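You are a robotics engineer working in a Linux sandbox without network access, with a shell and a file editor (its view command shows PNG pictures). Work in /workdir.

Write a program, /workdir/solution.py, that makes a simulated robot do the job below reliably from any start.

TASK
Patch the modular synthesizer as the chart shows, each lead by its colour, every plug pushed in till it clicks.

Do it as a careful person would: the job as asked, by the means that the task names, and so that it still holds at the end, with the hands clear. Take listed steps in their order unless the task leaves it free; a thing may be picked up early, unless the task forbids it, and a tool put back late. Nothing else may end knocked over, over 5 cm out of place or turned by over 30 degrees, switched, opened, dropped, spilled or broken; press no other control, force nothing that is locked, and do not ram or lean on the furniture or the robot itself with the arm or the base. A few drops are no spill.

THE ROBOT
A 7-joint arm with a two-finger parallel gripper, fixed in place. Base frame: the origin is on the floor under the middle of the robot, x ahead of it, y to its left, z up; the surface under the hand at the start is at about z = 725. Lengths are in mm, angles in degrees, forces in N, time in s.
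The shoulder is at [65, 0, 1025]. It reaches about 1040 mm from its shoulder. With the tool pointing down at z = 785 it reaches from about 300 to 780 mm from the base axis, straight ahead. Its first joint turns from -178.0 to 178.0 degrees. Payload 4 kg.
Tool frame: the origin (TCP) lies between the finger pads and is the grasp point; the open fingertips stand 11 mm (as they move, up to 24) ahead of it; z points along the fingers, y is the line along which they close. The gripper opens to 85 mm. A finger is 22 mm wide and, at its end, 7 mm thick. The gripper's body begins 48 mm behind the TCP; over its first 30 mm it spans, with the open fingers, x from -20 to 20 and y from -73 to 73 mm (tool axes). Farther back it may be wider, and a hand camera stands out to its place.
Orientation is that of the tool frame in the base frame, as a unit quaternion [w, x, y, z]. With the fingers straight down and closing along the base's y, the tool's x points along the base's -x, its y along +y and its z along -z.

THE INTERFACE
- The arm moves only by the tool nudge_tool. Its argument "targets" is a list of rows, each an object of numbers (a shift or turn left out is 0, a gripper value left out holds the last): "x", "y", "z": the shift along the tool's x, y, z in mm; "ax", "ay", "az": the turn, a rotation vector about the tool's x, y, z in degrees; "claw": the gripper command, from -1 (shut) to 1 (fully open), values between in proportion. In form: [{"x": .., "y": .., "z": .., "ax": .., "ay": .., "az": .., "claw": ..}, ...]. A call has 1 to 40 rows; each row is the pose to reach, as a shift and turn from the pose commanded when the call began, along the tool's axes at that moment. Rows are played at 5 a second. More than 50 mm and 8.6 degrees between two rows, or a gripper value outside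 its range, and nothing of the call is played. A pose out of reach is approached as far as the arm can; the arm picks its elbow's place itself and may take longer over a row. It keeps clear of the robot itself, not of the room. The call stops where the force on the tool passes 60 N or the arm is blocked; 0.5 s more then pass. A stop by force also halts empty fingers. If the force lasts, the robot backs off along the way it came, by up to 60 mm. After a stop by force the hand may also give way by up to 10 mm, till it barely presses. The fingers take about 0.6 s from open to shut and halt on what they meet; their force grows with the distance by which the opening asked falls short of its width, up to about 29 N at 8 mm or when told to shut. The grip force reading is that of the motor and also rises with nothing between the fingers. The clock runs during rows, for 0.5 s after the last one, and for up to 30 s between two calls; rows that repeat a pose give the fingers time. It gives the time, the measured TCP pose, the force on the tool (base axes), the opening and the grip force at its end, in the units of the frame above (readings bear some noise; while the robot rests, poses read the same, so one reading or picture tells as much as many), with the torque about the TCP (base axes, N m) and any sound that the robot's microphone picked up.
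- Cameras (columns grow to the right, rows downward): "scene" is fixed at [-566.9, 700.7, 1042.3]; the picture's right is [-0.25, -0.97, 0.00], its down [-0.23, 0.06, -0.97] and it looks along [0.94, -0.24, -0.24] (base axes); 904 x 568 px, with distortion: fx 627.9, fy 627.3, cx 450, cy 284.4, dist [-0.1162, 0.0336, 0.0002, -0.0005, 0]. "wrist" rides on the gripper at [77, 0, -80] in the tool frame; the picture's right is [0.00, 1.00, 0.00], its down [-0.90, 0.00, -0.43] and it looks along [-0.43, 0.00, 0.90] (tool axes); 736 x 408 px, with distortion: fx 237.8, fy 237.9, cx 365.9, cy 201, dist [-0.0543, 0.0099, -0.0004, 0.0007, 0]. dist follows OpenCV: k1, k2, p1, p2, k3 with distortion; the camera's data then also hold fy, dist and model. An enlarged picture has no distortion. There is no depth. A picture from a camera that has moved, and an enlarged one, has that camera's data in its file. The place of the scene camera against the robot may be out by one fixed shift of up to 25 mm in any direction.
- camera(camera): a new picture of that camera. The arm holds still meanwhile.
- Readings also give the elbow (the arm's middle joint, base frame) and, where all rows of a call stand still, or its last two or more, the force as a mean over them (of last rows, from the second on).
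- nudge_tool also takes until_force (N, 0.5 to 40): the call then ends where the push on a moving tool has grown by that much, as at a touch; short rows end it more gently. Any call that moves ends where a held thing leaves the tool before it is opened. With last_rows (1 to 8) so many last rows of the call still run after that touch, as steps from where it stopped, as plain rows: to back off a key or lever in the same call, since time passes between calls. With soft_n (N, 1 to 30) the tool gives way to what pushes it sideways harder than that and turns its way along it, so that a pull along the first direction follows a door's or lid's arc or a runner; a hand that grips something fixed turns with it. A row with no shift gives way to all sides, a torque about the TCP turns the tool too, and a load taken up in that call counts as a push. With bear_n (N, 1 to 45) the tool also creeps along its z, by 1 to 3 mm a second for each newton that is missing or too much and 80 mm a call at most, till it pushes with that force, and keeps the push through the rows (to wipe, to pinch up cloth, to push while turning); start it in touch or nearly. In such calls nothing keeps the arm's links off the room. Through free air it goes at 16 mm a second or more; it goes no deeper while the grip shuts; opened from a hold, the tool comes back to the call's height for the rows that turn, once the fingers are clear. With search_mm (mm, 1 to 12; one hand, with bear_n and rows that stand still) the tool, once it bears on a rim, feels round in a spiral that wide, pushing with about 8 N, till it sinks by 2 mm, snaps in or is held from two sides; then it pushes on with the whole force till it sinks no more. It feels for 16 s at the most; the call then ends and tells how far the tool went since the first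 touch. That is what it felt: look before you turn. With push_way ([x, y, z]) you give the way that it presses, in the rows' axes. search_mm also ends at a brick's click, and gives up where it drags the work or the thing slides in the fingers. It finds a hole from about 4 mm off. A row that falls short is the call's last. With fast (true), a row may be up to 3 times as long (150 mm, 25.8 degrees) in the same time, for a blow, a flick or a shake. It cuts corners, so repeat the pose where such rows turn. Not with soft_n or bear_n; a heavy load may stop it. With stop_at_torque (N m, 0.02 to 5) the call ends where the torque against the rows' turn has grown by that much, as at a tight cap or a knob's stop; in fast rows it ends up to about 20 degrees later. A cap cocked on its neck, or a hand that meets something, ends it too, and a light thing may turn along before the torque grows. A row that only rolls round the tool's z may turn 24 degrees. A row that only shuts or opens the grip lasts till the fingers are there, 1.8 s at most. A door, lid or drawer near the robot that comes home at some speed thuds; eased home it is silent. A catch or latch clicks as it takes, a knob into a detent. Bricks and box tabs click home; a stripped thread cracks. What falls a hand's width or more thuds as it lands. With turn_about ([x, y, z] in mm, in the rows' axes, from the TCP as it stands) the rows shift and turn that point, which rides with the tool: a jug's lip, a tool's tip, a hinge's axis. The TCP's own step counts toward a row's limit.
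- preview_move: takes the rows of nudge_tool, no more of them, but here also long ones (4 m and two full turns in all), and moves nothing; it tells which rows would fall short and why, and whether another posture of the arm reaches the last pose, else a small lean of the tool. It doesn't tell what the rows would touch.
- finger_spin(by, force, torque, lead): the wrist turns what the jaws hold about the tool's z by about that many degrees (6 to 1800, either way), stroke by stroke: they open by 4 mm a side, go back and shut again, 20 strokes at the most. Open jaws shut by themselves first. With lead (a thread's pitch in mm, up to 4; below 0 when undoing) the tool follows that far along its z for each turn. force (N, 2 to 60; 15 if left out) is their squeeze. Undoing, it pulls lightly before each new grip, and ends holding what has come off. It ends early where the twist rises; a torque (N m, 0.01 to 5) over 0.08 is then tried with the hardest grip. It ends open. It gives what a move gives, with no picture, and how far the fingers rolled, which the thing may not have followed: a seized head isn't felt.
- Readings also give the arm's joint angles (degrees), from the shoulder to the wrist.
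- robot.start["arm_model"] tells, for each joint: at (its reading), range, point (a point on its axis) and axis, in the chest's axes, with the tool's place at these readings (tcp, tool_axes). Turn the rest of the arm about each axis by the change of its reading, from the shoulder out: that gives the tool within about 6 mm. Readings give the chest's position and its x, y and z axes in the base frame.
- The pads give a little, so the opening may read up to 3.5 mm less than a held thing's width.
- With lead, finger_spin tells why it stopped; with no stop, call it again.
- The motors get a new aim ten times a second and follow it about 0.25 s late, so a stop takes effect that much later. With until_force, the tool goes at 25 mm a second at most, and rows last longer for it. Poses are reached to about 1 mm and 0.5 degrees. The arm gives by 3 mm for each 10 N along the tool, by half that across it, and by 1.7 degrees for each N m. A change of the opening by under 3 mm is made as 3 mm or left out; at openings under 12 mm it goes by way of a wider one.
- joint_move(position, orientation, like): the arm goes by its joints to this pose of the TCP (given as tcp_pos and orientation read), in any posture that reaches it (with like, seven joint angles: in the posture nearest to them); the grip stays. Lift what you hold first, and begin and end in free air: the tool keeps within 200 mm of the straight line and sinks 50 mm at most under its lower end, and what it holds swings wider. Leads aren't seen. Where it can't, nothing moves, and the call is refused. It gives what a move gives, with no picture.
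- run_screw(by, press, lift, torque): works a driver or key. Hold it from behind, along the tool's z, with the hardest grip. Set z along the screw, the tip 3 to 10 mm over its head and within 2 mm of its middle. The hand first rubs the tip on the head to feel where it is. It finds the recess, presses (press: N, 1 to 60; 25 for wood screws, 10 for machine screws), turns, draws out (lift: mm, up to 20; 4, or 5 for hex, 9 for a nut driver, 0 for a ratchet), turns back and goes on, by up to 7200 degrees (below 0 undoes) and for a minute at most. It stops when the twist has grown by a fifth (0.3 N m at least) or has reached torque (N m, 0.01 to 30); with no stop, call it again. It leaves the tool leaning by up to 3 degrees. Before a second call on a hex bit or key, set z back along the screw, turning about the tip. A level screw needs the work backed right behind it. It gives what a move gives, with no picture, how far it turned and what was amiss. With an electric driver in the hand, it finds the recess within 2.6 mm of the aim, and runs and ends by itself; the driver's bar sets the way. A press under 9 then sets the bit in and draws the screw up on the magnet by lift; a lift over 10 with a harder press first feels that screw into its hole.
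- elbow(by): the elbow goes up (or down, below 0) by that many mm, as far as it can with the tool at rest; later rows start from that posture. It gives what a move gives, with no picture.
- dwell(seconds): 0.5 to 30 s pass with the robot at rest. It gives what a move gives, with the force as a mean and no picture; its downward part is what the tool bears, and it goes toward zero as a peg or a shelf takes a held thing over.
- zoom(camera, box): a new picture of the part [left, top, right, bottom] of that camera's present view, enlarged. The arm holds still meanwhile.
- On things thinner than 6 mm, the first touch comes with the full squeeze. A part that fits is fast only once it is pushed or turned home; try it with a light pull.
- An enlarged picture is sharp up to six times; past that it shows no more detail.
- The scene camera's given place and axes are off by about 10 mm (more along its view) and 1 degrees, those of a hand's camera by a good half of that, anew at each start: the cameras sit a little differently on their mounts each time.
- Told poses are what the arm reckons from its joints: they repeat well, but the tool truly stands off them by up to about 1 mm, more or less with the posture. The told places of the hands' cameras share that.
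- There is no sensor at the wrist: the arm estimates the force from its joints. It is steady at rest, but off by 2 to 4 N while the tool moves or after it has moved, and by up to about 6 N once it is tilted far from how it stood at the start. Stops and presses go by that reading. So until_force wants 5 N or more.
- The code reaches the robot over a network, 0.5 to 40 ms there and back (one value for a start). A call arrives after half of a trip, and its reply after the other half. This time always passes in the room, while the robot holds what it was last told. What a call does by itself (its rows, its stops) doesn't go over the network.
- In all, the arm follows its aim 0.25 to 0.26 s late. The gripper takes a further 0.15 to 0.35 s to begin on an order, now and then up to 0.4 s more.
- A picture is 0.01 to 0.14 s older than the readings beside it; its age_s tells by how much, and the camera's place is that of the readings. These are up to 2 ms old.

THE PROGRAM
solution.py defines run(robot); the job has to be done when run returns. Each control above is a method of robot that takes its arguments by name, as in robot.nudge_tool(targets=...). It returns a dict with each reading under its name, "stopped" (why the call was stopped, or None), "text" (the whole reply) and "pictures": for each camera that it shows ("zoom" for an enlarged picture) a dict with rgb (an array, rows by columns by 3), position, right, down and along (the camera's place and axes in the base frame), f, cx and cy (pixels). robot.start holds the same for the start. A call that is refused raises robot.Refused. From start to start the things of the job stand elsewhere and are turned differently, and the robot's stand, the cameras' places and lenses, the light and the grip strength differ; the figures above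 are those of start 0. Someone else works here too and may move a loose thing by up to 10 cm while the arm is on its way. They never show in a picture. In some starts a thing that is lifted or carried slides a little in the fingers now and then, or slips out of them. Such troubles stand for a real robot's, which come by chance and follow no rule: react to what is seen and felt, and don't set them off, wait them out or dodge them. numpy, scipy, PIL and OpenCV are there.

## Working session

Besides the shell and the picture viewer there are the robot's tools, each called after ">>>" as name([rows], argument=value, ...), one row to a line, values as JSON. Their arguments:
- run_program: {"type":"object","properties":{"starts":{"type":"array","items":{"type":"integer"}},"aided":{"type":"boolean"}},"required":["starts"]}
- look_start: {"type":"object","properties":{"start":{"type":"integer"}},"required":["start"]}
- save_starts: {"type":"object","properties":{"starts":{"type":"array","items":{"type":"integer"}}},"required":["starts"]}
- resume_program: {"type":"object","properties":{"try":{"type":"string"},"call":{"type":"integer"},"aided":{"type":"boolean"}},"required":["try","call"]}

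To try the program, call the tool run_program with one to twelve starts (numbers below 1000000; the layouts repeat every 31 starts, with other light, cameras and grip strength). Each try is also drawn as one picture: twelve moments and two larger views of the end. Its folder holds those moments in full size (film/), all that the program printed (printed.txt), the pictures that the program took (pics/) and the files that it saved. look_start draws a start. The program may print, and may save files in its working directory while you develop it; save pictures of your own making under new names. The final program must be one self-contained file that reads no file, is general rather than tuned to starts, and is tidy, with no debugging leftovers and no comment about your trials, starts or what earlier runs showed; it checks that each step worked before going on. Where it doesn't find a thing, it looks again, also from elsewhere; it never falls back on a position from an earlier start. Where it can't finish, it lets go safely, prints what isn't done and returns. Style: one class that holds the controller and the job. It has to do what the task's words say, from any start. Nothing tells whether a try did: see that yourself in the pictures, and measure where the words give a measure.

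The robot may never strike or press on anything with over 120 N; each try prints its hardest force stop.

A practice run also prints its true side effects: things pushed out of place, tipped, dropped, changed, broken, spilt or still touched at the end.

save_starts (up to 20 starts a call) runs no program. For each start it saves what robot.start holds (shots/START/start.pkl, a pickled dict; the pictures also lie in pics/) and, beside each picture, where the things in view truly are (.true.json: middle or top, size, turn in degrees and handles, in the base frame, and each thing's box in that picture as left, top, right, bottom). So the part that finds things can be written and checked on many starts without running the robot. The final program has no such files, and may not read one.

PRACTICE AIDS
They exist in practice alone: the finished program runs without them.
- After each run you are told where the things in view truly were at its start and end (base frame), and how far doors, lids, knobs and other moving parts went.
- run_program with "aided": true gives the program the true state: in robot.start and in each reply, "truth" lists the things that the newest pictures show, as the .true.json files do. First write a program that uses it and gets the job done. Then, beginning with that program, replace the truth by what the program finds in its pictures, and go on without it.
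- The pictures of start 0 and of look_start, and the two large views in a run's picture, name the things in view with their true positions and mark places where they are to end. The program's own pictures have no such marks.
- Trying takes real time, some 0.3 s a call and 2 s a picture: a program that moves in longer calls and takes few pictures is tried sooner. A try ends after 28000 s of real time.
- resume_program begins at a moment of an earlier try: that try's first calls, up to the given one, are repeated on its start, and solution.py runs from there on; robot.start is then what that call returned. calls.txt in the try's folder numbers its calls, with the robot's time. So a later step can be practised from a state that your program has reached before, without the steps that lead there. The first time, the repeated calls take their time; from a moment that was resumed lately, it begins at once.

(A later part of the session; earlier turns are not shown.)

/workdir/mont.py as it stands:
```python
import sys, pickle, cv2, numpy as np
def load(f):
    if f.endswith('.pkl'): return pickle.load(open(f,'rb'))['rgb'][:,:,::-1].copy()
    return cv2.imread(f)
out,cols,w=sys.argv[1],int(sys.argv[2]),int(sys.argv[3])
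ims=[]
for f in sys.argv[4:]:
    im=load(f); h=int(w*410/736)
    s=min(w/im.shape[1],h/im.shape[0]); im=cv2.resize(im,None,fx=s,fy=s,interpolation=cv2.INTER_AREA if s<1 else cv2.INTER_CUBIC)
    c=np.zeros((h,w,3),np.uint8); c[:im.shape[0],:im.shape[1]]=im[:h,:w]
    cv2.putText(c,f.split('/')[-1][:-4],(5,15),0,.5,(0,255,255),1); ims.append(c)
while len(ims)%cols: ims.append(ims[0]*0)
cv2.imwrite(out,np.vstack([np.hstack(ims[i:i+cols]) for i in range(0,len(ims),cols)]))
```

View /workdir/m.jpg

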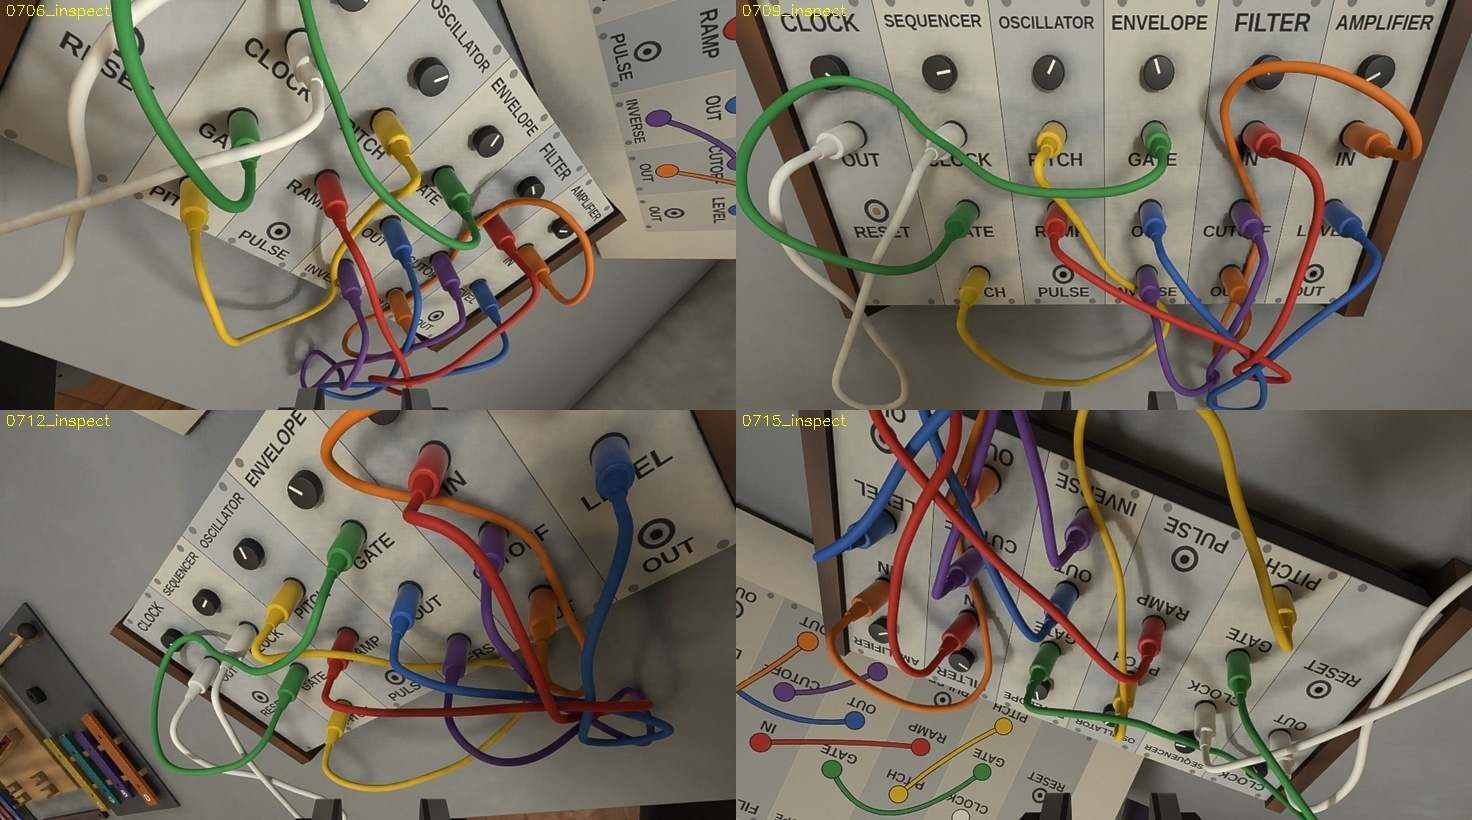

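```bash
cd /workdir; head -24 runs/015_start2/log.txt | cut -c1-190; grep panel runs/012_start2/log.txt | cut -c1-120;  grep -h panel runs/015_start{0,12,16,19,20}/log.txt | cut -c1-90 | awk 'NR%5==0'
```

```text
3 went [-7 -3 0 123 -8 52 40] [15 -4 22 124 -6 51 38] 11.50
6 went [-3 0 0 127 1 40 93] [18 -1 21 128 2 40 93] 17.60
7 panel 10 0.26 [421.0 0.4 781.2] -2.09 [-0.5 -1.0 8.0] [18 -1 21 128 2 40 93]
9 went [3 17 -0 113 8 51 80] [22 17 25 114 -1 51 90] 19.00
10 panel 11 0.12 [419.7 1.3 781.8] -2.22 [-0.5 -2.3 6.7] [22 17 25 114 -1 51 90]
12 went [-4 6 0 129 1 32 93] [17 6 24 130 -4 32 100] 20.50
13 panel 12 0.09 [419.2 -0.1 781.5] -2.12 [-0.9 -1.4 7.8] [17 6 24 130 -4 32 100]
16 went [4 1 0 126 0 40 -99] [32 0 28 127 0 40 -98] 27.50
19 went [-3 16 0 113 -8 51 -84] [19 17 28 114 -19 53 -73] 29.10
22 went [25 -9 -0 129 44 35 -116] [45 -10 17 130 48 38 -121] 31.80
23 chart [69.2 159.3] [0.7 59.6] [0.04 0.05 0.05 1.36]
25 went [39 1 -0 112 41 61 -30] [52 1 14 112 41 61 -30] 35.80
26 chart [76.9 162.3] [0.9 59.9] [0.04 0.04 0.04 0.05]
26 chart leads {'white': [(0, 0), (1, 0)], 'green': [(1, 1), (3, 0)], 'yellow': [(1, 2), (2, 0)], 'red': [(2, 1), (4, 0)], 'blue': [(3, 1), (5, 1)], 'purple': [(3, 2), (4, 1)], 'orange': [(4
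28 went [-40 8 0 98 -33 65 -16] [2 9 50 99 -41 71 -8] 39.80
29 chart [67.6 158.2] [1.1 59.3] [0.03 0.04 0.04 0.06]
29 chart leads {'white': [(0, 0), (1, 0)], 'green': [(1, 1), (3, 0)], 'yellow': [(1, 2), (2, 0)], 'red': [(2, 1), (4, 0)], 'blue': [(3, 1), (5, 1)], 'purple': [(3, 2), (4, 1)], 'orange': [(4
31 went [-39 3 -0 122 -2 44 8] [7 2 48 123 -5 44 12] 42.20
34 went [39 5 -0 120 3 44 -13] [40 5 2 120 3 44 -13] 46.50
35 ===== white ((0 0) (1 0)) 46.50
37 went [40 -0 0 128 4 41 -14] [40 -0 1 128 4 41 -14] 48.50
40 in sight white (0.61 0.55 0.39 0.36 0.33 0.32) ((0.78 True [-212.8 -88.1 5.8] [1.00 -0.05 0.00]) (0.77 True [-210.9 -50.5 5.8] [1.00 -0.05 0.00]))
40 costs (157.50 88.87) (0.64 0.00)
44 elbow [72 75 37 63 -0 98 -138] [64 71 16 62 14 100 -150] 1.60 0.86
7 panel 10 0.26 [420.9 0.4 781.2] -2.09 [-0.5 -1.0 8.0] [18 -0 22 128 2 40 93]
10 panel 11 0.11 [419.5 1.4 781.8] -2.25 [-0.6 -2.4 6.6] [22 17 24 114 -1 51 90]
13 panel 12 0.08 [419.0 0.4 781.5] -2.14 [-1.1 -1.7 7.5] [17 6 23 130 -3 32 99]
17 panel 12 0.09 [416.8 3.9 781.2] -2.24 [-3.3 -4.9 5.8] [31 0 28 127 0 40 -98]
20 panel 13 0.10 [416.8 3.9 781.3] -2.25 [-3.3 -5.0 5.7] [20 17 28 115 -18 53 -74]
20 panel 11 0.13 [260.1 408.3 781.0] 47.74 [0.5 3.7 -0.1] [67 27 9 97 -12 56 -95]
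22 panel 12 0.09 [440.1 -357.8 780.7] -49.51 [-3.9 1.8 -17.8] [-54 37 -22 81 22 67 67]
21 panel 13 0.15 [359.0 439.0 780.7] 54.11 [-0.2 -5.5 -2.5] [33 42 -37 79 19 66 -106]
21 panel 12 0.07 [423.2 -416.0 780.9] -38.50 [2.2 -0.8 1.0] [-63 42 -31 74 28 70 81]
22 panel 13 0.10 [362.9 508.1 780.7] 43.86 [1.0 -5.3 -4.5] [76 47 39 67 -35 76 -84]
```

```bash
cd /workdir; ./sum.sh 015_start12 015_start16 015_start19 015_start20 | grep -vE 'c? P[34][05] sh12 >.. t p(\*.)? OK$'
```

```text
## 015_start12
68 whi2 t83: s1 P120 sh12 RG-
93 whi2 t115: s1 c P30 sk30 sh12 RG-
125 whi2 t149: s1 P75
138 whi2 t160: s1 P105 sh12 RG-
161 whi2 t180: s1 P35
203 yel2 t225: s1 c P30 sh12 >20 t p*3 OK y*2
235 ora1 t261: s0*3 s1 P90 sh12 RG sk30 sh12 >42 NOENT >42 t p*5 R*4 UNCLICKED
324 ora2 t350: s1 P30 sh12 RG-
347 ora2 t376: y s1 P75 sh12 RG sk30 sh12 >50 t p*4 OK
422 pur2 t472: s1 P105 sh12 RG sk30 sh12 >32 t*3 p*4 OK
507 blu2 t571: s1 c P30 sk35 sh12 >51 t p*5 OK
546 red1 t619: s2 P90 sh12 RG sk30 sh12 >40 t p*3 OK
591 red2 t679: s1 c P75 sh12 RG sk30 sk45 sh12 >21 t*2 p*4 OK
650 gre1 t750: s2 P90 sh12 RG sk30 sh12 >30 t p*4 OK
696 gre2 t808: s0*3 s1 c P60 sh12 RG
735 gre2 t852: s1 c s0*5 s1 c s0*2 CAB P65 pin RG y sk30
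809 gre2 t927: s1 c P30 mv
862 whi2 t989: s1 c P40 sh12 RG-
894 whi2 t1025: s1 P90 sh12 RG sk30 sh11 STOP
929 whi2 t1064: s1 c P90 sh12 RG-
957 whi2 t1099: s1 c P90 sh12 RG-
## 015_start16
67 whi2 t93: s1 c P30 sh12 >10 t p*7 R p*3 OK
111 yel1 t151: s2 P40 sh12 >20 t*2 p*5 OK
182 ora1 t232: s1 P90 sh12 RG sk35 sh12 >42 t p*2 OK
231 ora2 t291: s1 c P30 mv
250 ora2 t313: y*3 s1 y*18 UNW CAB P65 pin RG-
286 ora2 t374: s1 c P35 sh12 x*2 >50 t p*7 R p*3 OK
334 pur1 t435: s2 P45 sh12 >41 t p*7 R p*4 OK
377 pur2 t492: s1 P90 sh12 !thud RG sk30 sh12 RG-
444 blu1 t573: s2 P90 sh12 RG sk35 sh12 >31 t*2 p*4 OK
560 red2 t721: s1 P120 sh12 RG sk30 sh12 RG sk30 sh12 >40 t p*3 OK
619 gre1 t802: s2 P105 sh12 RG sk30 sh12 >30 t p*4 OK
## 015_start19
63 whi2 t78: s1 c x P40
81 whi2 t100: y*10 UNW STOP s1 c P75 sh12 RG-
144 yel1 t190: s2 P45 sh12 RG sk45 sh12 >12 t p*4 OK
188 yel2 t237: s1 c P75
204 yel2 t253: s1 c x*2 CAB P65 pin RG sk30*2 sh12 >20 t p*5 OK
265 ora1 t324: s2 P105 sh12 RG sk35 sh12 >42 t p*3 OK
309 ora2 t377: s1 c P75 sh0
365 pur1 t449: s2 c P90 sh12 RG-
392 pur1 t480: s1 c P30
411 pur1 t502: s1 P30
424 pur1 t516: s1 P75
438 pur1 t528: s1 x CAB P115 pin RG sk30 sh4 RG sk30*3 sh6 RG sk30 sh12 >32 t p*5 OK
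519 pur2 t619: s1 c P30 sh12 y*3 >41 t p*4 OK
597 blu2 t723: s1 P105 sh12 RG sk30*2 sh12 x >51 t p*4 OK
648 red1 t783: s2 P35 sh12 >40 t p*4 OK y*2
681 red2 t827: s1 c P75 sh12 RG y sk30
712 red2 t863: s1 c s1 c P30
735 red2 t888: s1 c P30 sh0
797 gre1 t961: s2 c P30 sh0
849 gre2 t1014: s1 c P30 sh12 >11 t p*3 R*3 p*3 R UNCLICKED
## 015_start20
34 whi1 t42: s2 P90 sh12 RG sk30 sh0
66 whi1 t77: s2 c P30
84 whi1 t98: s1 c P45
104 whi1 t116: y s2 P45 y
118 whi1 t133: s1 CAB P65 pin RG sk30 !thud sh4 !thud RG sk30 sh12 >00 t p*3 OK y*2
182 whi2 t211: s1 c P75 sh12 RG sk30 sk45 sh12 >10 t p*3 OK
325 ora2 t390: s1 P105 sh12 RG sk30 sk40 sh12 >50 t p*3 OK
375 pur1 t455: s2 P75 sh12 RG y sk35
399 pur1 t485: s2 c P45 sh12 >41 t p*3 OK y
432 pur2 t522: y*2 s1 P90 sh12 RG sk30 sh12 >32 t p*4 OK
476 blu1 t577: s1 c P75 sh12 RG sk30 sh12 >31 t p*2 OK
588 red2 t718: s1 P90 sh12 RG sk30 sh12 >21 t*5 NOENT >21 NOENT RG-
660 red2 t800: s1 c P90 sh12 RG sk90 sh12 RG sk30 sh12 >21 t p*3 OK
```

```bash
cd /workdir; ls runs/015_start0/pics | head -5; for s in 0 12 16 19 20; do grep -E 'REGRIP (None|False)' runs/015_start$s/log.txt | awk -v s=$s '{printf "%s:%s:%s ", s,$1,$3}'; done; echo; head -3 runs/015_start0/calls.txt | cut -c1-150
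```

```text
000_scene.json
000_scene.png
000_wrist.json
000_wrist.png
005_wrist.json
0:256:None 0:279:None 0:413:None 0:439:None 0:710:None 0:767:None 12:89:None 12:121:None 12:157:None 12:342:False 12:890:None 12:953:None 12:979:None 16:282:None 16:403:False 19:107:None 19:388:None 20:658:False 
1 1.6 s nudge_tool
2 7.0 s preview_move
3 11.3 s nudge_tool
```

```bash
cd /workdir; cat > pic.sh <<'E'
#!/bin/bash
# pic.sh RUN start:call ... -> the dev picture at that call, or the raw one
R=$1; shift
for a in "$@"; do s=${a%%:*}; n=${a##*:}; f=$(ls runs/${R}_start$s/d/$(printf %04d $n)_*.jpg 2>/dev/null | tail -1); [ -z "$f" ] && f=$(ls runs/${R}_start$s/pics/$(printf %03d $n)_*.png | tail -1); echo $f; done
E
chmod +x pic.sh; python mont.py m.jpg 4 480 $(./pic.sh 015 0:256 0:279 0:413 0:439 0:710 0:767 12:89 12:121 12:157 12:890 12:953 12:979 16:282 19:107 19:388)
```

```text
ls: cannot access 'runs/015_start0/pics/256_*.png': No such file or directory
ls: cannot access 'runs/015_start0/pics/413_*.png': No such file or directory
ls: cannot access 'runs/015_start0/pics/439_*.png': No such file or directory
ls: cannot access 'runs/015_start12/pics/121_*.png': No such file or directory
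ls: cannot access 'runs/015_start12/pics/979_*.png': No such file or directory
ls: cannot access 'runs/015_start16/pics/282_*.png': No such file or directory
```

View /workdir/m.jpg

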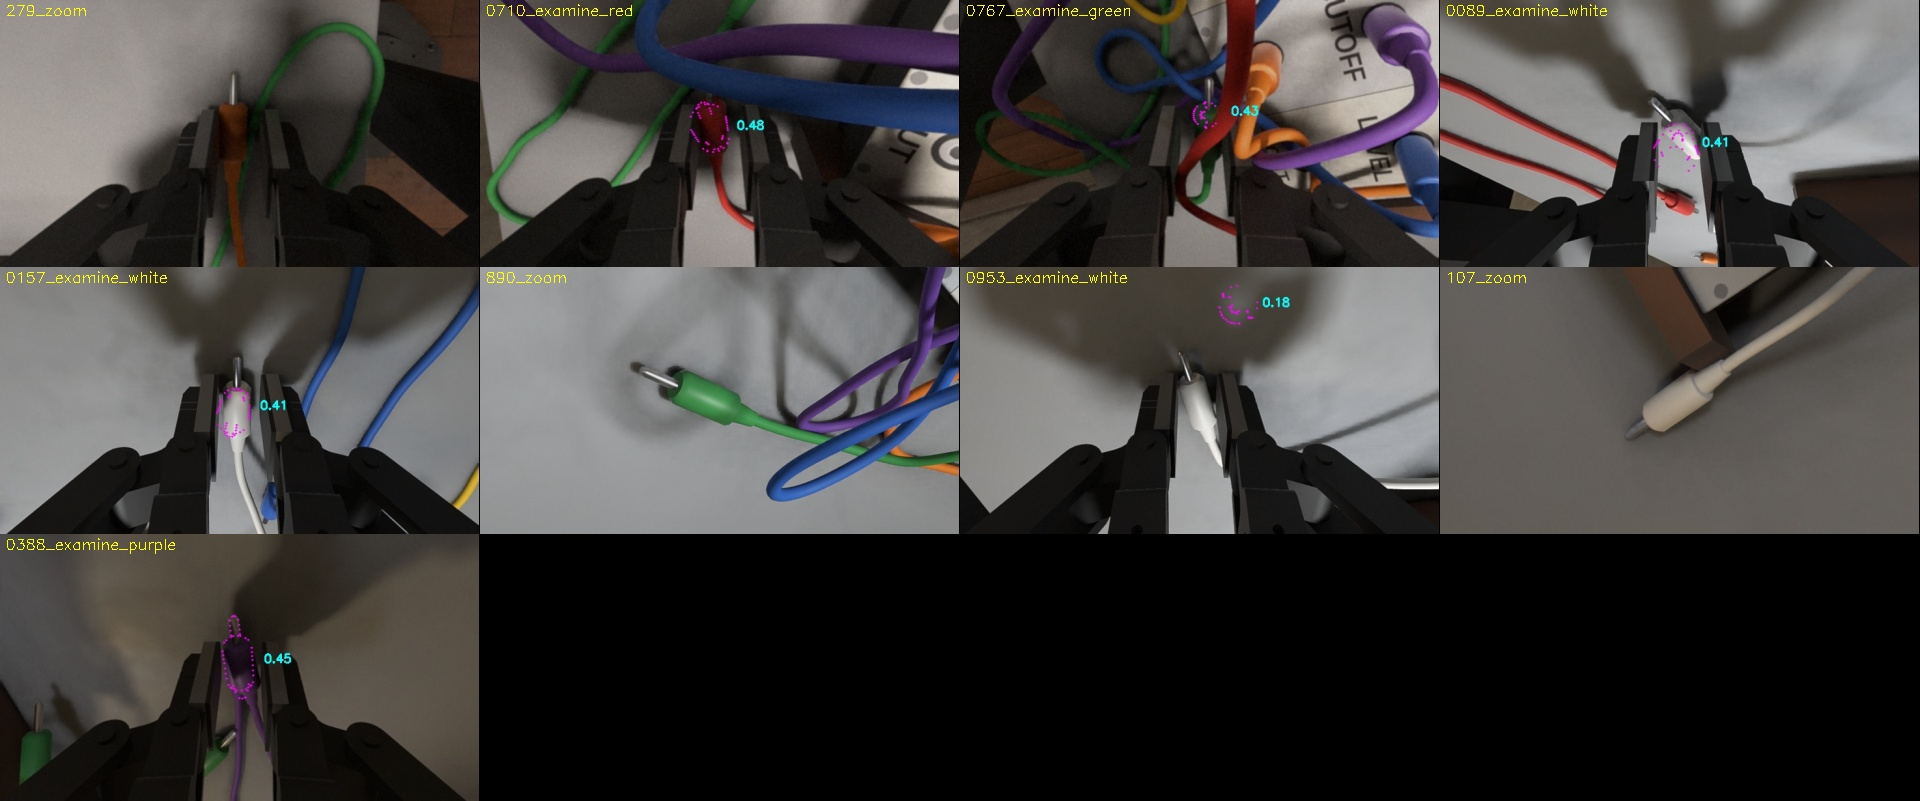

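```bash
cd /workdir; python - <<'E'
import re
for s in (0,12,16,19,20):
    L=open(f'runs/015_start{s}/log.txt').read().split('\n')
    for i,l in enumerate(L):
        if ' ===== ' in l:
            prev=[x for x in L[max(0,i-12):i] if x.split()[1] not in('elbow','went')][-3:]
            t=' '.join(prev)
            if 'INSERTED' in t or 'REGRIP N' in t or 'REGRIP F' in t or 'UNCL' in t or 'chart' in t: continue
            def short(x):
                x=re.sub(r'\[(-?\d+ ){6}-?\d+\]','',x); x=re.sub(r'stopped in row \d+: ','',x).replace('the force on the tool changed by as much as was asked; the commanded po','F').replace('move ended','')
                return re.sub(r' +',' ',x)[:88]
            print(s,' | '.join(short(x) for x in prev[-2:]))
E
```

```text
0 562 rehearsal failed 5 | 562 skimmed 30 [-6.9 -0.8 3.4] [3.8 -1.4 0.3]
0 684 rehearsal failed 5 | 684 rehearsal failed 5
0 784 hover [0.68 0.76 0.68] 0.34 [144.1 -133.6 61.8] [-0.76 0.32 0.57]  | 786 at grasp [-1.8 -0.1 -3.8] [3.0 -1.5 1.4]
0 804 Fs 28.14 [2.6 1.7 0.5]  | 804 at grasp [12.4 11.5 8.7] [2.6 1.7 0.5]
0 823 straddling [0.18] [0.53] [3.0 -5.7 10.0] 30.35 | 824 shut 0.00 23.00
0 860 plan 64.15 30 ((3 0) 80.00 62.32) | 862 hover [0.26 0.46] 0.25 [93.8 -149.7 12.1] [-0.50 0.72 0.48] 
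0 883 plan 147.35 75 None | 885 hover [0.44 0.63 0.57] 0.36 [95.3 -142.4 8.4] [0.08 0.96 -0.28] 
0 912 plan 139.93 90 None | 914 hover [0.21 0.46] 0.19 [73.9 -128.9 14.7] [-0.37 -0.24 -0.90] 
12 135 Fs 13.59 [-1.0 -1.0 3.0]  | 135 at grasp [-0.1 5.1 10.0] [-1.0 -1.0 3.0]
12 167 plan 95.97 35 ((1 0) 100.00 93.66) | 169 hover [0.16 0.71] 0.15 [-311.7 -71.3 8.7] [-0.77 -0.55 -0.31] 
12 725 to table 44.92 [116.9 -151.3 30.6] [1.00 0.08 0.00] | 731 REGRIP (0.63 False [126.9 -154.1 5.2] [0.84 -0.54 -0.01])
12 805 rehearsal failed 5 | 805 skimmed 30 [5.1 -9.5 -6.3] [0.2 3.9 0.3]
12 823 at grasp [0.32 -0.85 -0.22] [0.40 1.50 0.70] | 824 straddling [0.32] [0.70] [-14.7 -2.1 19.0] 31.50
12 923 shut 11.20 29.70 | 924 the held thing left the tool; the commanded pose is now the measured one 20.12 [0.1 
16 246 at grasp [-0.43 -0.07 1.12] [-4.6 -0.2 3.4] | 247 straddling [0.26] [0.75] [8.3 -0.6 7.5] 20.42
19 78 Fs 9.57 [2.6 4.2 -0.7]  | 78 at grasp [0.3 -4.3 7.9] [2.6 4.2 -0.7]
19 201 Fs 14.20 [-0.3 2.2 0.5]  | 201 at grasp [-5.7 3.1 10.1] [-0.3 2.2 0.5]
19 323 straddling [0.68] [0.68] [1.2 -0.0 2.4] 23.56 | 324 shut 0.00 22.40
19 408 Fs 11.26 [2.2 3.4 -0.1]  | 408 at grasp [2.1 -0.8 8.5] [2.2 3.4 -0.1]
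19 421 Fs 9.65 [2.7 2.8 -1.4]  | 421 at grasp [1.6 -0.9 8.0] [2.7 2.8 -1.4]
19 433 hover [0.69 0.68] 0.69 [287.3 41.5 6.0] [0.08 1.00 0.00]  | 435 at grasp [2.1 -0.3 7.2] [-0.4 4.1 8.2]
19 708 rehearsal failed 3 | 708 skimmed 30 [-3.1 1.9 3.7] [1.10 1.50 -1.20]
19 729 plan 98.10 30 ((2 1) 200.00 43.40) | 731 hover [0.17 0.83 0.76] 0.18 [23.6 -137.0 11.3] [-0.92 -0.03 -0.39] 
19 750 straddling [0.11] [0.11] [1.3 4.7 1.3] 4.66 | 751 shut 0.00 22.60
19 813 straddling [0.25] [0.47] [-11.8 -8.6 6.8] 13.80 | 814 shut 0.00 22.50
20 61 straddling [0.74] [0.74] [2.5 -2.7 2.5] 2.69 | 62 shut 0.00 27.80
20 79 hover [0.89 0.74 0.81] 0.76 [-219.0 -47.1 7.6] [0.67 0.74 -0.11]  | 81 at grasp [-3.1 0.7 7.2] [-3.0 3.8 8.0]
20 101 Fs 11.97 [-1.50 1.00 1.10]  | 101 at grasp [-2.0 1.0 10.7] [-1.50 1.00 1.10]
20 115 at grasp [-5.2 0.4 8.0] [-5.6 2.2 11.1] | 115 rehearsal failed 6
20 395 rehearsal failed 8 | 395 skimmed 35 [-8.9 9.2 4.0] [-0.1 1.7 -0.7]
```

```bash
cd /workdir; awk '$1>=556 && $1<=562' runs/015_start0/log.txt | cut -c1-140; awk '$1>=255 && $1<=262' runs/015_start16/log.txt | uniq -c -f4 | cut -c1-150 | grep -v 'rehearsal failed' | head; awk '$1>=78 && $1<=86' runs/015_start19/log.txt | grep -v 'rehearsal failed' | cut -c1-190;  awk '$1>=390 && $1<=395' runs/015_start20/log.txt | cut -c1-140; python mont.py m.jpg 4 480 $(./pic.sh 015 19:433 20:79 12:133 19:76 19:199 0:802 12:169 19:731 19:323 20:61 19:750 0:784)
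```

```text
559 REGRIP (0.65 False [58.9 -151.2 8.3] [-0.93 -0.29 -0.21])
562 elbow [2 51 -48 134 48 18 64] [27 40 -12 134 -48 19 161] 4.30 2.86
562    rehearsal failed 5
562 skimmed 30 [-6.9 -0.8 3.4] [3.8 -1.4 0.3]
      1 257 went [56 19 -17 119 -129 -41 -89] [78 18 11 120 -140 -34 -77] 324.20
      1 262 elbow [131 -41 73 132 -127 -39 112] [121 -19 84 132 -175 -25 162] 2.70 2.59
      1 262 UNWIND [121 -19 84 132 -175 -25 162]
78    move ended stopped in row 3: the force on the tool changed by as much as was asked; the commanded pos 9.57 [2.6 4.2 -0.7] [-37 47 21 125 -99 49 -148]
78 at grasp [0.3 -4.3 7.9] [2.6 4.2 -0.7]
81 ===== white ((1 0)) 99.50
81 UNWIND [-38 30 27 126 -77 51 -167]
82    move ended None 49.56 [1.8 1.8 -1.8] [-2 56 110 116 -78 117 -176]
85 went [-29 21 -0 101 -5 47 24] [-27 21 2 101 -7 48 25] 118.90
390 held 0.62 tip [25.0 0.2 27.6] angle 75.18 -0.54 was [25.5 0.0 27.8] 75.11
390    to table 41.53 [257.0 94.8 27.3] [-0.28 0.96 0.00]
395 REGRIP (0.61 False [255.2 102.1 5.5] [-0.55 0.83 0.07])
395    rehearsal failed 8
395 skimmed 35 [-8.9 9.2 4.0] [-0.1 1.7 -0.7]
```

View /workdir/m.jpg

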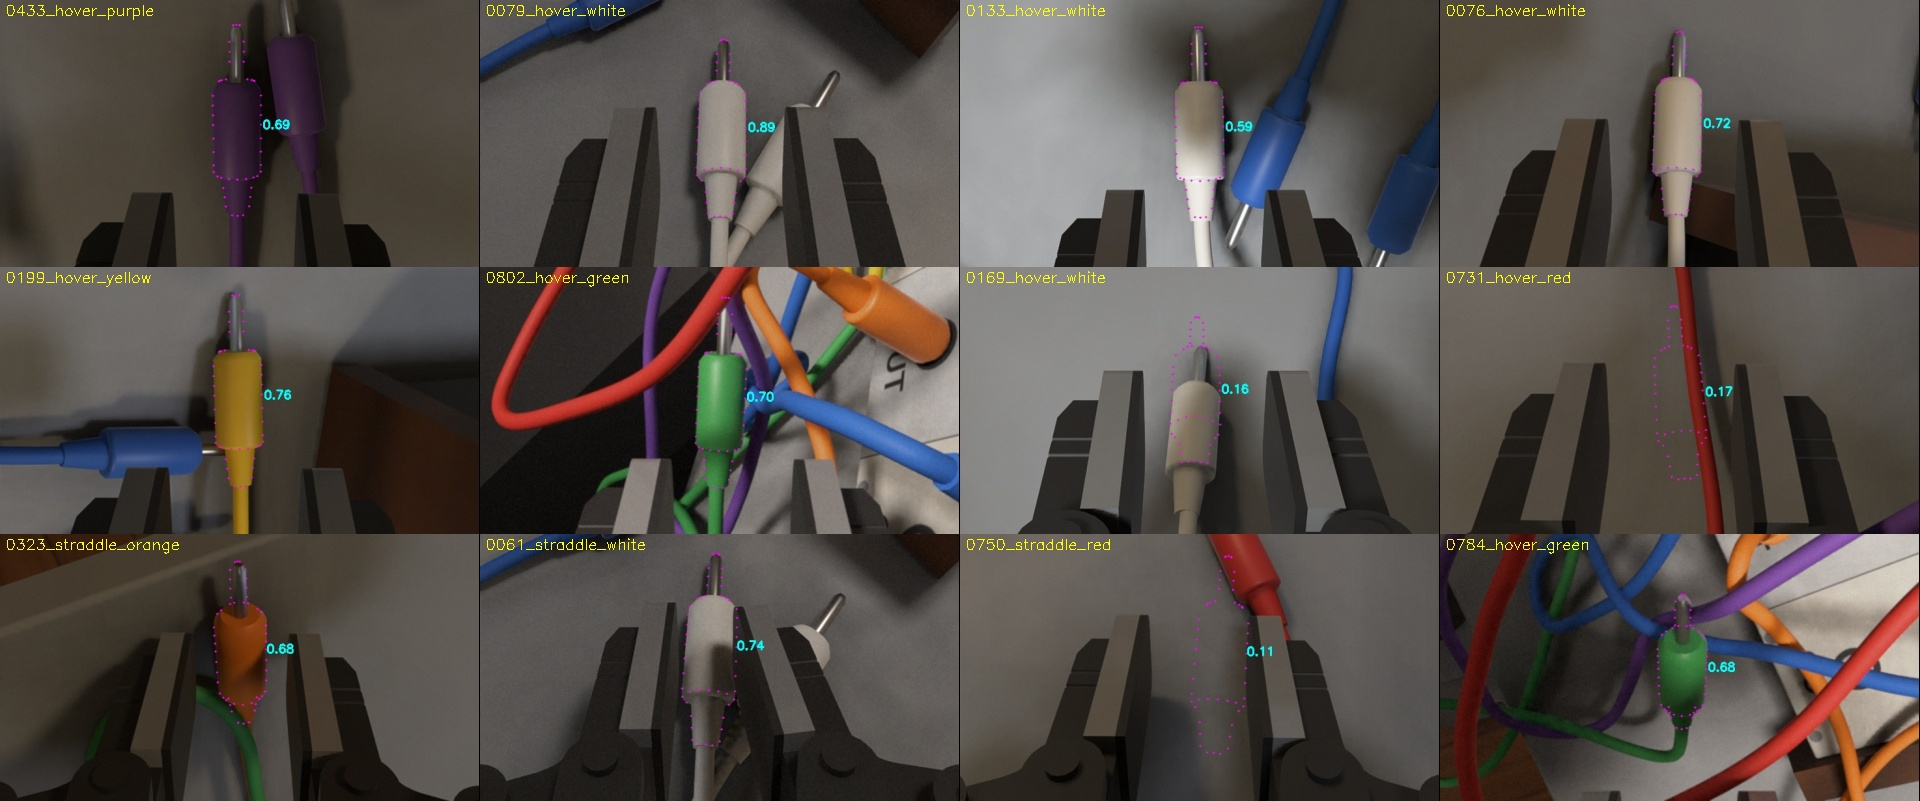

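```bash
cd /workdir; awk '$1>=284 && $1<=322' runs/015_start12/log.txt | grep -E 'held|touch|push|regripped|HEARD|above' | cut -c1-110; awk '$1>=862 && $1<=897' runs/015_start19/log.txt | grep -E 'held|touch|push|regripped|HEARD|above' | cut -c1-110; grep ' seat ' runs/015_start{12,19}/log.txt | cut -d' ' -f3-; awk '$1>=80 && $1<=108' runs/015_start16/log.txt | grep -E 'touch|push|regripped' | cut -c1-110
```

```text
289 held 0.54 tip [8.2 1.0 46.9] angle 30.87 0.52 was [8.0 0.0 46.0] 29.74
294 held 0.69 tip [21.0 -0.1 29.9] angle 73.54 -0.39 was [8.2 1.0 46.9] 30.87
296 held 0.47 tip [8.3 0.8 47.0] angle 30.86 -0.00 was [8.2 1.0 46.9] 30.87
301 held 0.50 tip [8.4 0.6 46.9] angle 31.01 0.27 was [8.3 0.8 47.0] 30.86
301 above [0.0 -0.5 11.3] True [0.23 -0.04 0.00] [0.7 0.5 2.6]
302 touch [0.3 -1.5 -8.4] [-0.5 -0.3 4.5] None
303 push [0.9 -1.5 -9.9] [0.0 0.7 5.9] None
304 push [0.8 -2.0 -11.7] [0.5 -0.2 7.1] None
305 push [1.0 -2.5 -13.6] [2.8 -2.5 10.9] None
306 push [0.7 -2.8 -15.9] [1.2 -3.4 9.1] None
307 push [0.4 -1.5 -18.4] [1.7 -1.8 9.9] None
311 regripped in jack 20 0 0.00
314 regripped in jack 8 11 0.00
317 regripped in jack 25 -2 0.00
320 regripped in jack 8 13 0.00
866 held 0.62 tip [7.3 -0.2 47.2] angle 30.08 -0.46 was [7.7 -0.0 47.5] 30.15
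872 held 0.45 tip [-4.6 -0.9 58.1] angle 6.02 -0.28 was [7.3 -0.2 47.2] 30.08
873 above [0.4 0.1 8.5] False [0.00 0.00 0.00] [-0.75 -0.06 -1.04]
874 touch [0.3 0.0 -8.0] [-1.1 -0.0 1.6] None
875 push [-0.1 -0.6 -11.3] [-0.87 0.67 0.50] None
876 push [0.9 -0.2 -13.9] [-1.47 -0.31 0.33] None
877 push [1.2 -0.2 -16.4] [-1.20 0.16 0.26] None
881 regripped in jack 20 0 2.80
884 regripped in jack 8 11 2.80
887 regripped in jack 25 -2 3.60
888 push [0.3 -0.0 -11.1] [0.3 1.5 0.6] None
889 push [0.4 0.1 -13.4] [-0.41 0.52 0.88] None
890 push [0.4 -0.3 -16.1] [-0.7 1.7 -0.1] None
895 regripped in jack 8 13 2.80
(0 0) white [[0.00 0.58 0.58 0.41] [0.00 0.26 0.12 0.23]]
(1 2) yellow [[0.77 0.49 0.34 0.74] [0.45 0.26 0.18 0.49]]
(2 0) yellow [[0.73 0.70 0.77 0.52] [0.42 0.57 0.34 0.39]]
(4 2) orange [[0.10 0.10 0.11 0.08] [0.04 -0.00 -0.04 -0.01]]
(5 0) orange [[0.63 0.79 0.00 0.47] [0.31 0.47 0.00 0.26]]
(4 1) purple [[0.62 0.54 0.61 0.65] [0.38 0.38 0.47 0.41]]
(3 2) purple [[0.64 0.55 0.61 0.55] [0.34 0.37 0.32 0.42]]
(3 1) blue [[0.70 0.56 0.40 0.66] [0.34 0.48 0.29 0.41]]
(5 1) blue [[0.40 0.68 0.46 0.57] [0.15 0.31 0.42 0.40]]
(4 0) red [[0.74 0.67 0.71 0.50] [0.36 0.49 0.49 0.34]]
(2 1) red [[0.78 0.63 0.45 0.50] [0.40 0.49 0.15 0.41]]
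(3 0) green [[0.70 0.55 0.64 0.23] [0.33 0.49 0.36 0.22]]
(1 1) green [[0.70 0.55 0.62 0.55] [0.46 0.43 0.30 0.32]]
(0 0) white [[0.00 0.29 0.24 0.23] [0.00 0.06 0.03 0.16]]
(1 0) white [[0.56 0.40 0.38 0.19] [0.19 0.18 0.06 0.08]]
(1 2) yellow [[0.45 0.44 0.37 0.74] [0.32 0.32 0.18 0.49]]
(2 0) yellow [[0.75 0.64 0.74 0.69] [0.39 0.58 0.36 0.38]]
(4 2) orange [[0.50 0.23 0.72 0.30] [0.40 0.19 0.42 0.13]]
(5 0) orange [[0.65 0.65 0.00 0.54] [0.37 0.39 0.00 0.38]]
(3 2) purple [[0.28 0.51 0.37 0.49] [0.13 0.31 0.17 0.42]]
(4 1) purple [[0.50 0.34 0.63 0.20] [0.32 0.28 0.44 0.20]]
(3 1) blue [[0.72 0.58 0.28 0.58] [0.37 0.46 0.17 0.49]]
(5 1) blue [[0.47 0.68 0.55 0.30] [0.24 0.39 0.47 0.27]]
(4 0) red [[0.75 0.65 0.62 0.37] [0.40 0.49 0.49 0.17]]
(2 1) red [[0.78 0.65 0.43 0.52] [0.50 0.57 0.26 0.29]]
(3 0) green [[0.70 0.52 0.65 0.34] [0.35 0.51 0.35 0.24]]
(1 1) green [[0.11 0.05 0.06 0.05] [0.05 -0.00 -0.00 0.01]]
91 touch [-0.3 0.6 -4.5] [-0.8 -0.7 2.8] None
92 push [-0.7 0.4 -7.1] [-0.9 -0.7 7.9] None
93 push [-0.8 0.3 -8.0] [-0.2 -3.0 14.2] None
94 push [-0.8 0.6 -8.4] [0.5 -2.9 14.8] None
95 push [-0.8 0.9 -10.7] [0.3 -3.6 16.7] None
96 push [-0.6 0.9 -13.3] [1.0 -4.0 17.6] None
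97 push [-0.5 1.1 -15.2] [-0.3 -3.1 17.8] None
98 push [-0.4 1.0 -17.6] [0.3 -3.1 16.9] None
102 regripped in jack 20 0 12.00
103 push [-0.1 0.1 -8.0] [-1.6 -1.2 6.9] None
104 push [-0.4 0.3 -8.4] [-0.3 -1.6 10.0] None
105 push [-0.6 0.4 -12.1] [-2.1 -2.1 8.4] snap
```

```bash
cd /workdir; for s in 0 2 12 19; do grep -B2 'move ended' runs/015_start$s/log.txt | grep -A0 -B2 -E 'move ended (None|stopped in row [0-9]+: (the force on the tool [^c]|the arm|the held))|move ended [^sN]' | cut -c1-175 | grep -v '^--' | sed "s/^/$s: /"; done | head -50
```

```text
0: 610 in sight red (0.63 0.61) ((0.80 False [-252.4 -110.0 3.0] [0.84 0.54 0.04]) (0.82 True [-231.9 -142.3 5.8] [0.85 0.53 0.00]))
0: 610 costs (128.97 97.42) (0.00 0.00)
0: 612    move ended stopped in row 7: the arm was blocked (arm near the robot's body); the commanded pose is n 333.88 [2.4 -2.0 -0.6] [96 28 -7 98 8 58 -26]
0: 672    to table 75.15 [146.5 -125.9 27.0] [-1.00 0.05 0.00]
0: 679 REGRIP (0.79 False [100.8 -126.7 11.0] [-0.97 -0.18 0.15])
0: 681    move ended stopped in row 5: the arm was blocked (upper arm on something outside); the commanded pose 23.36 [1.2 0.5 1.7] [-13 69 -27 108 -23 53 162]
0: 681 skimmed 35 [7.1 2.9 3.4] [1.2 0.5 1.7]
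0: 684    move ended stopped in row 4: the arm was blocked (upper arm on something outside); the commanded pose 93.38 [4.4 -1.6 1.5] [-14 67 -30 106 -19 57 158]
0: 762 held 0.47 tip [22.6 -0.1 27.1] angle 81.35 -0.17 was [25.3 -0.0 22.0] 89.76
0: 762    to table 39.29 [128.4 -125.1 30.4] [-0.95 0.30 -0.00]
0: 765    move ended stopped in row 3: the force on the tool passed its limit at 66 N (the readings are from af 37.12 [0.3 -2.8 14.9] [35 29 -2 135 -30 15 111]
0: 934 hover [0.35 0.48 0.51] 0.33 [69.0 -130.0 6.0] [0.69 -0.72 0.00] [72 27 18 128 -15 28 -132]
0: 935 moved 0.50 [97.3 -136.4 17.5] [-0.14 0.28 -0.95]
0: 937    move ended stopped in row 3: the held thing left the tool; the commanded pose is now the measured one 341.62 [3.3 0.0 0.7] [77 18 23 123 -9 43 -137]
2: 257 skimmed 45 [-1.12 -0.81 1.00] [-4.5 0.8 5.2]
2: 258 straddling [0.22] [0.72] [6.9 -1.3 5.7] 15.68
2: 260    move ended stopped in row 5: the force on the tool passed its limit at 60 N (the readings are from af 31.79 [-4.4 -0.1 1.4] [58 39 14 136 -32 -16 9]
2: 288 plan 111.27 45 [20 41 0 138 42 -29 -1] ((1 0) 100.00 40.33)
2: 290 hover [0.76 0.78 0.79] 0.68 [-238.2 -24.1 7.3] [-0.85 0.43 -0.29] [17 30 -1 137 64 -22 -23]
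2: 291    move ended stopped in row 3: the force on the tool passed its limit at 60 N (the readings are from af 35.48 [-2.4 -0.8 1.1] [19 32 0 137 61 -23 -20]
2: 445 hover [0.28 0.69] 0.29 [-198.2 45.0 23.1] [-0.37 0.82 0.44] [77 48 27 114 48 34 -92]
2: 446 moved 0.87 [-190.0 42.1 8.0] [0.11 0.96 -0.24]
2: 448    move ended stopped in row 3: the force on the tool passed its limit at 62 N (the readings are from af 42.34 [-3.3 -1.1 2.1] [74 51 24 112 47 35 -89]
12: 922 straddling [0.21] [0.36] [2.2 -1.9 -10.3] 31.50
12: 923 shut 11.20 29.70
12: 924    move ended stopped in row 3: the held thing left the tool; the commanded pose is now the measured one 20.12 [0.1 2.1 -3.5] [-80 84 -62 111 21 2 79]
19: 81    rehearsal failed 38
19: 81 UNWIND [-38 30 27 126 -77 51 -167]
19: 82    move ended None 49.56 [1.8 1.8 -1.8] [-2 56 110 116 -78 117 -176]
```

```bash
cd /workdir; awk '$1>=620 && $1<=658' runs/015_start20/log.txt | grep -E 'held|touch|missed|above|carry|table|REGR' | cut -c1-105; for x in 12:105:114 19:150:160 12:330:342 16:395:403; do IFS=: read s a b <<<$x; awk -v a=$a -v b=$b '$1>=a && $1<=b' runs/015_start$s/log.txt | grep -E 'held|straddl|shut' | cut -c1-105 | sed "s/^/$s: /"; done; python mont.py m.jpg 4 480 $(ls runs/015_start20/d/06[2-5]*held_red.jpg | head -8) runs/015_start19/d/0872_held*.jpg runs/015_start12/d/029[46]_held*.jpg runs/015_start12/d/0301_held*.jpg
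```

```text
620 held 0.34 tip [12.6 -0.2 50.2] angle 33.99 -1.29 was [6.3 0.0 46.8] 30.14
623 carry (2 1) 200.00 36.32 61.76 [99 43 19 90 41 55 36]
626 held 0.41 tip [12.8 -0.6 50.3] angle 34.10 -1.56 was [12.6 -0.2 50.2] 33.99
627 above [-0.3 -0.9 9.4] False [0.00 0.00 0.00] [-1.9 0.1 -1.0]
628 touch [-0.47 -0.79 -0.39] [-2.0 -0.4 0.8] None
629 held 0.49 tip [17.6 0.1 46.4] angle 44.44 -1.22 was [12.8 -0.6 50.3] 34.10
629 missed by [-5.9 -2.4 0.0]
631 held 0.47 tip [5.0 -0.2 46.5] angle 24.54 -2.05 was [17.6 0.1 46.4] 44.44
632 above [-0.6 0.3 8.3] False [-0.54 0.09 -0.00] [-2.5 -0.4 -1.2]
633 touch [-1.3 1.0 6.8] [-1.34 -0.36 -0.29] None
634 held 0.43 tip [4.9 -0.1 46.5] angle 24.48 -2.17 was [5.0 -0.2 46.5] 24.54
636 held 0.46 tip [4.8 -0.6 46.5] angle 24.35 -2.15 was [4.9 -0.1 46.5] 24.48
637 above [2.9 -0.0 6.8] False [2.3 1.1 -0.0] [-2.8 0.2 0.6]
638 touch [2.1 0.3 6.6] [-2.6 -0.4 0.9] None
639 held 0.59 tip [10.0 -0.7 52.2] angle 29.67 -2.20 was [4.8 -0.6 46.5] 24.35
639 missed by [-0.84 -0.81 -0.00]
641 held 0.40 tip [9.8 -0.7 52.1] angle 29.56 -2.41 was [10.0 -0.7 52.2] 29.67
642 above [1.6 0.5 7.7] True [0.66 0.48 0.00] [-0.92 -0.19 -1.10]
643 touch [1.8 0.5 -0.2] [-1.9 -1.0 0.9] None
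644 held 0.51 tip [-0.3 0.2 46.4] angle 15.76 -0.92 was [9.8 -0.7 52.1] 29.56
646 held 0.40 tip [-0.3 0.3 46.4] angle 15.76 -1.02 was [-0.3 0.2 46.4] 15.76
647 above [1.5 -2.3 7.7] False [1.7 -2.3 -0.1] [-1.8 1.1 -1.2]
648 touch [2.0 -2.6 7.4] [-2.6 1.0 0.1] None
649 held 0.34 tip [-0.2 0.3 46.6] angle 15.89 -0.68 was [-0.3 0.3 46.4] 15.76
652 held 0.33 tip [12.6 -0.5 50.2] angle 33.98 -1.30 was [12.6 -0.2 50.2] 33.99
654 carry (2 1) 150.00 50.23 67.18 [83 52 12 58 17 84 20]
658 held 0.47 tip [5.8 0.4 61.1] angle 16.67 -0.28 was [12.6 -0.5 50.2] 33.98
658 REGRIP False
12: 108 straddling [0.24] [0.73] [-6.5 -0.4 -7.6] 3.00
12: 113 straddling [0.71] [0.71] [-3.3 -1.6 -2.2] 2.46
12: 114 shut 12.00 28.70
19: 157 straddling [0.79] [0.79] [-0.58 0.03 0.88] 0.83
19: 158 shut 12.00 27.80
19: 160 held 0.73 tip [20.9 0.1 38.3] angle 60.10 0.17 was [21.1 0.0 38.4] 60.11
12: 339 straddling [0.86] [0.86] [0.59 0.26 -1.07] 0.71
12: 340 shut 12.00 29.80
12: 342 held 0.64 tip [7.2 0.7 46.6] angle 29.87 0.48 was [7.2 0.0 46.6] 29.83
16: 400 straddling [0.22] [0.46] [-3.6 -2.6 -10.9] 24.46
16: 401 shut 12.00 27.90
16: 403 held 0.43 tip [-12.1 1.3 42.6] angle -6.51 0.14 was [6.8 -0.0 47.7] 30.08
```

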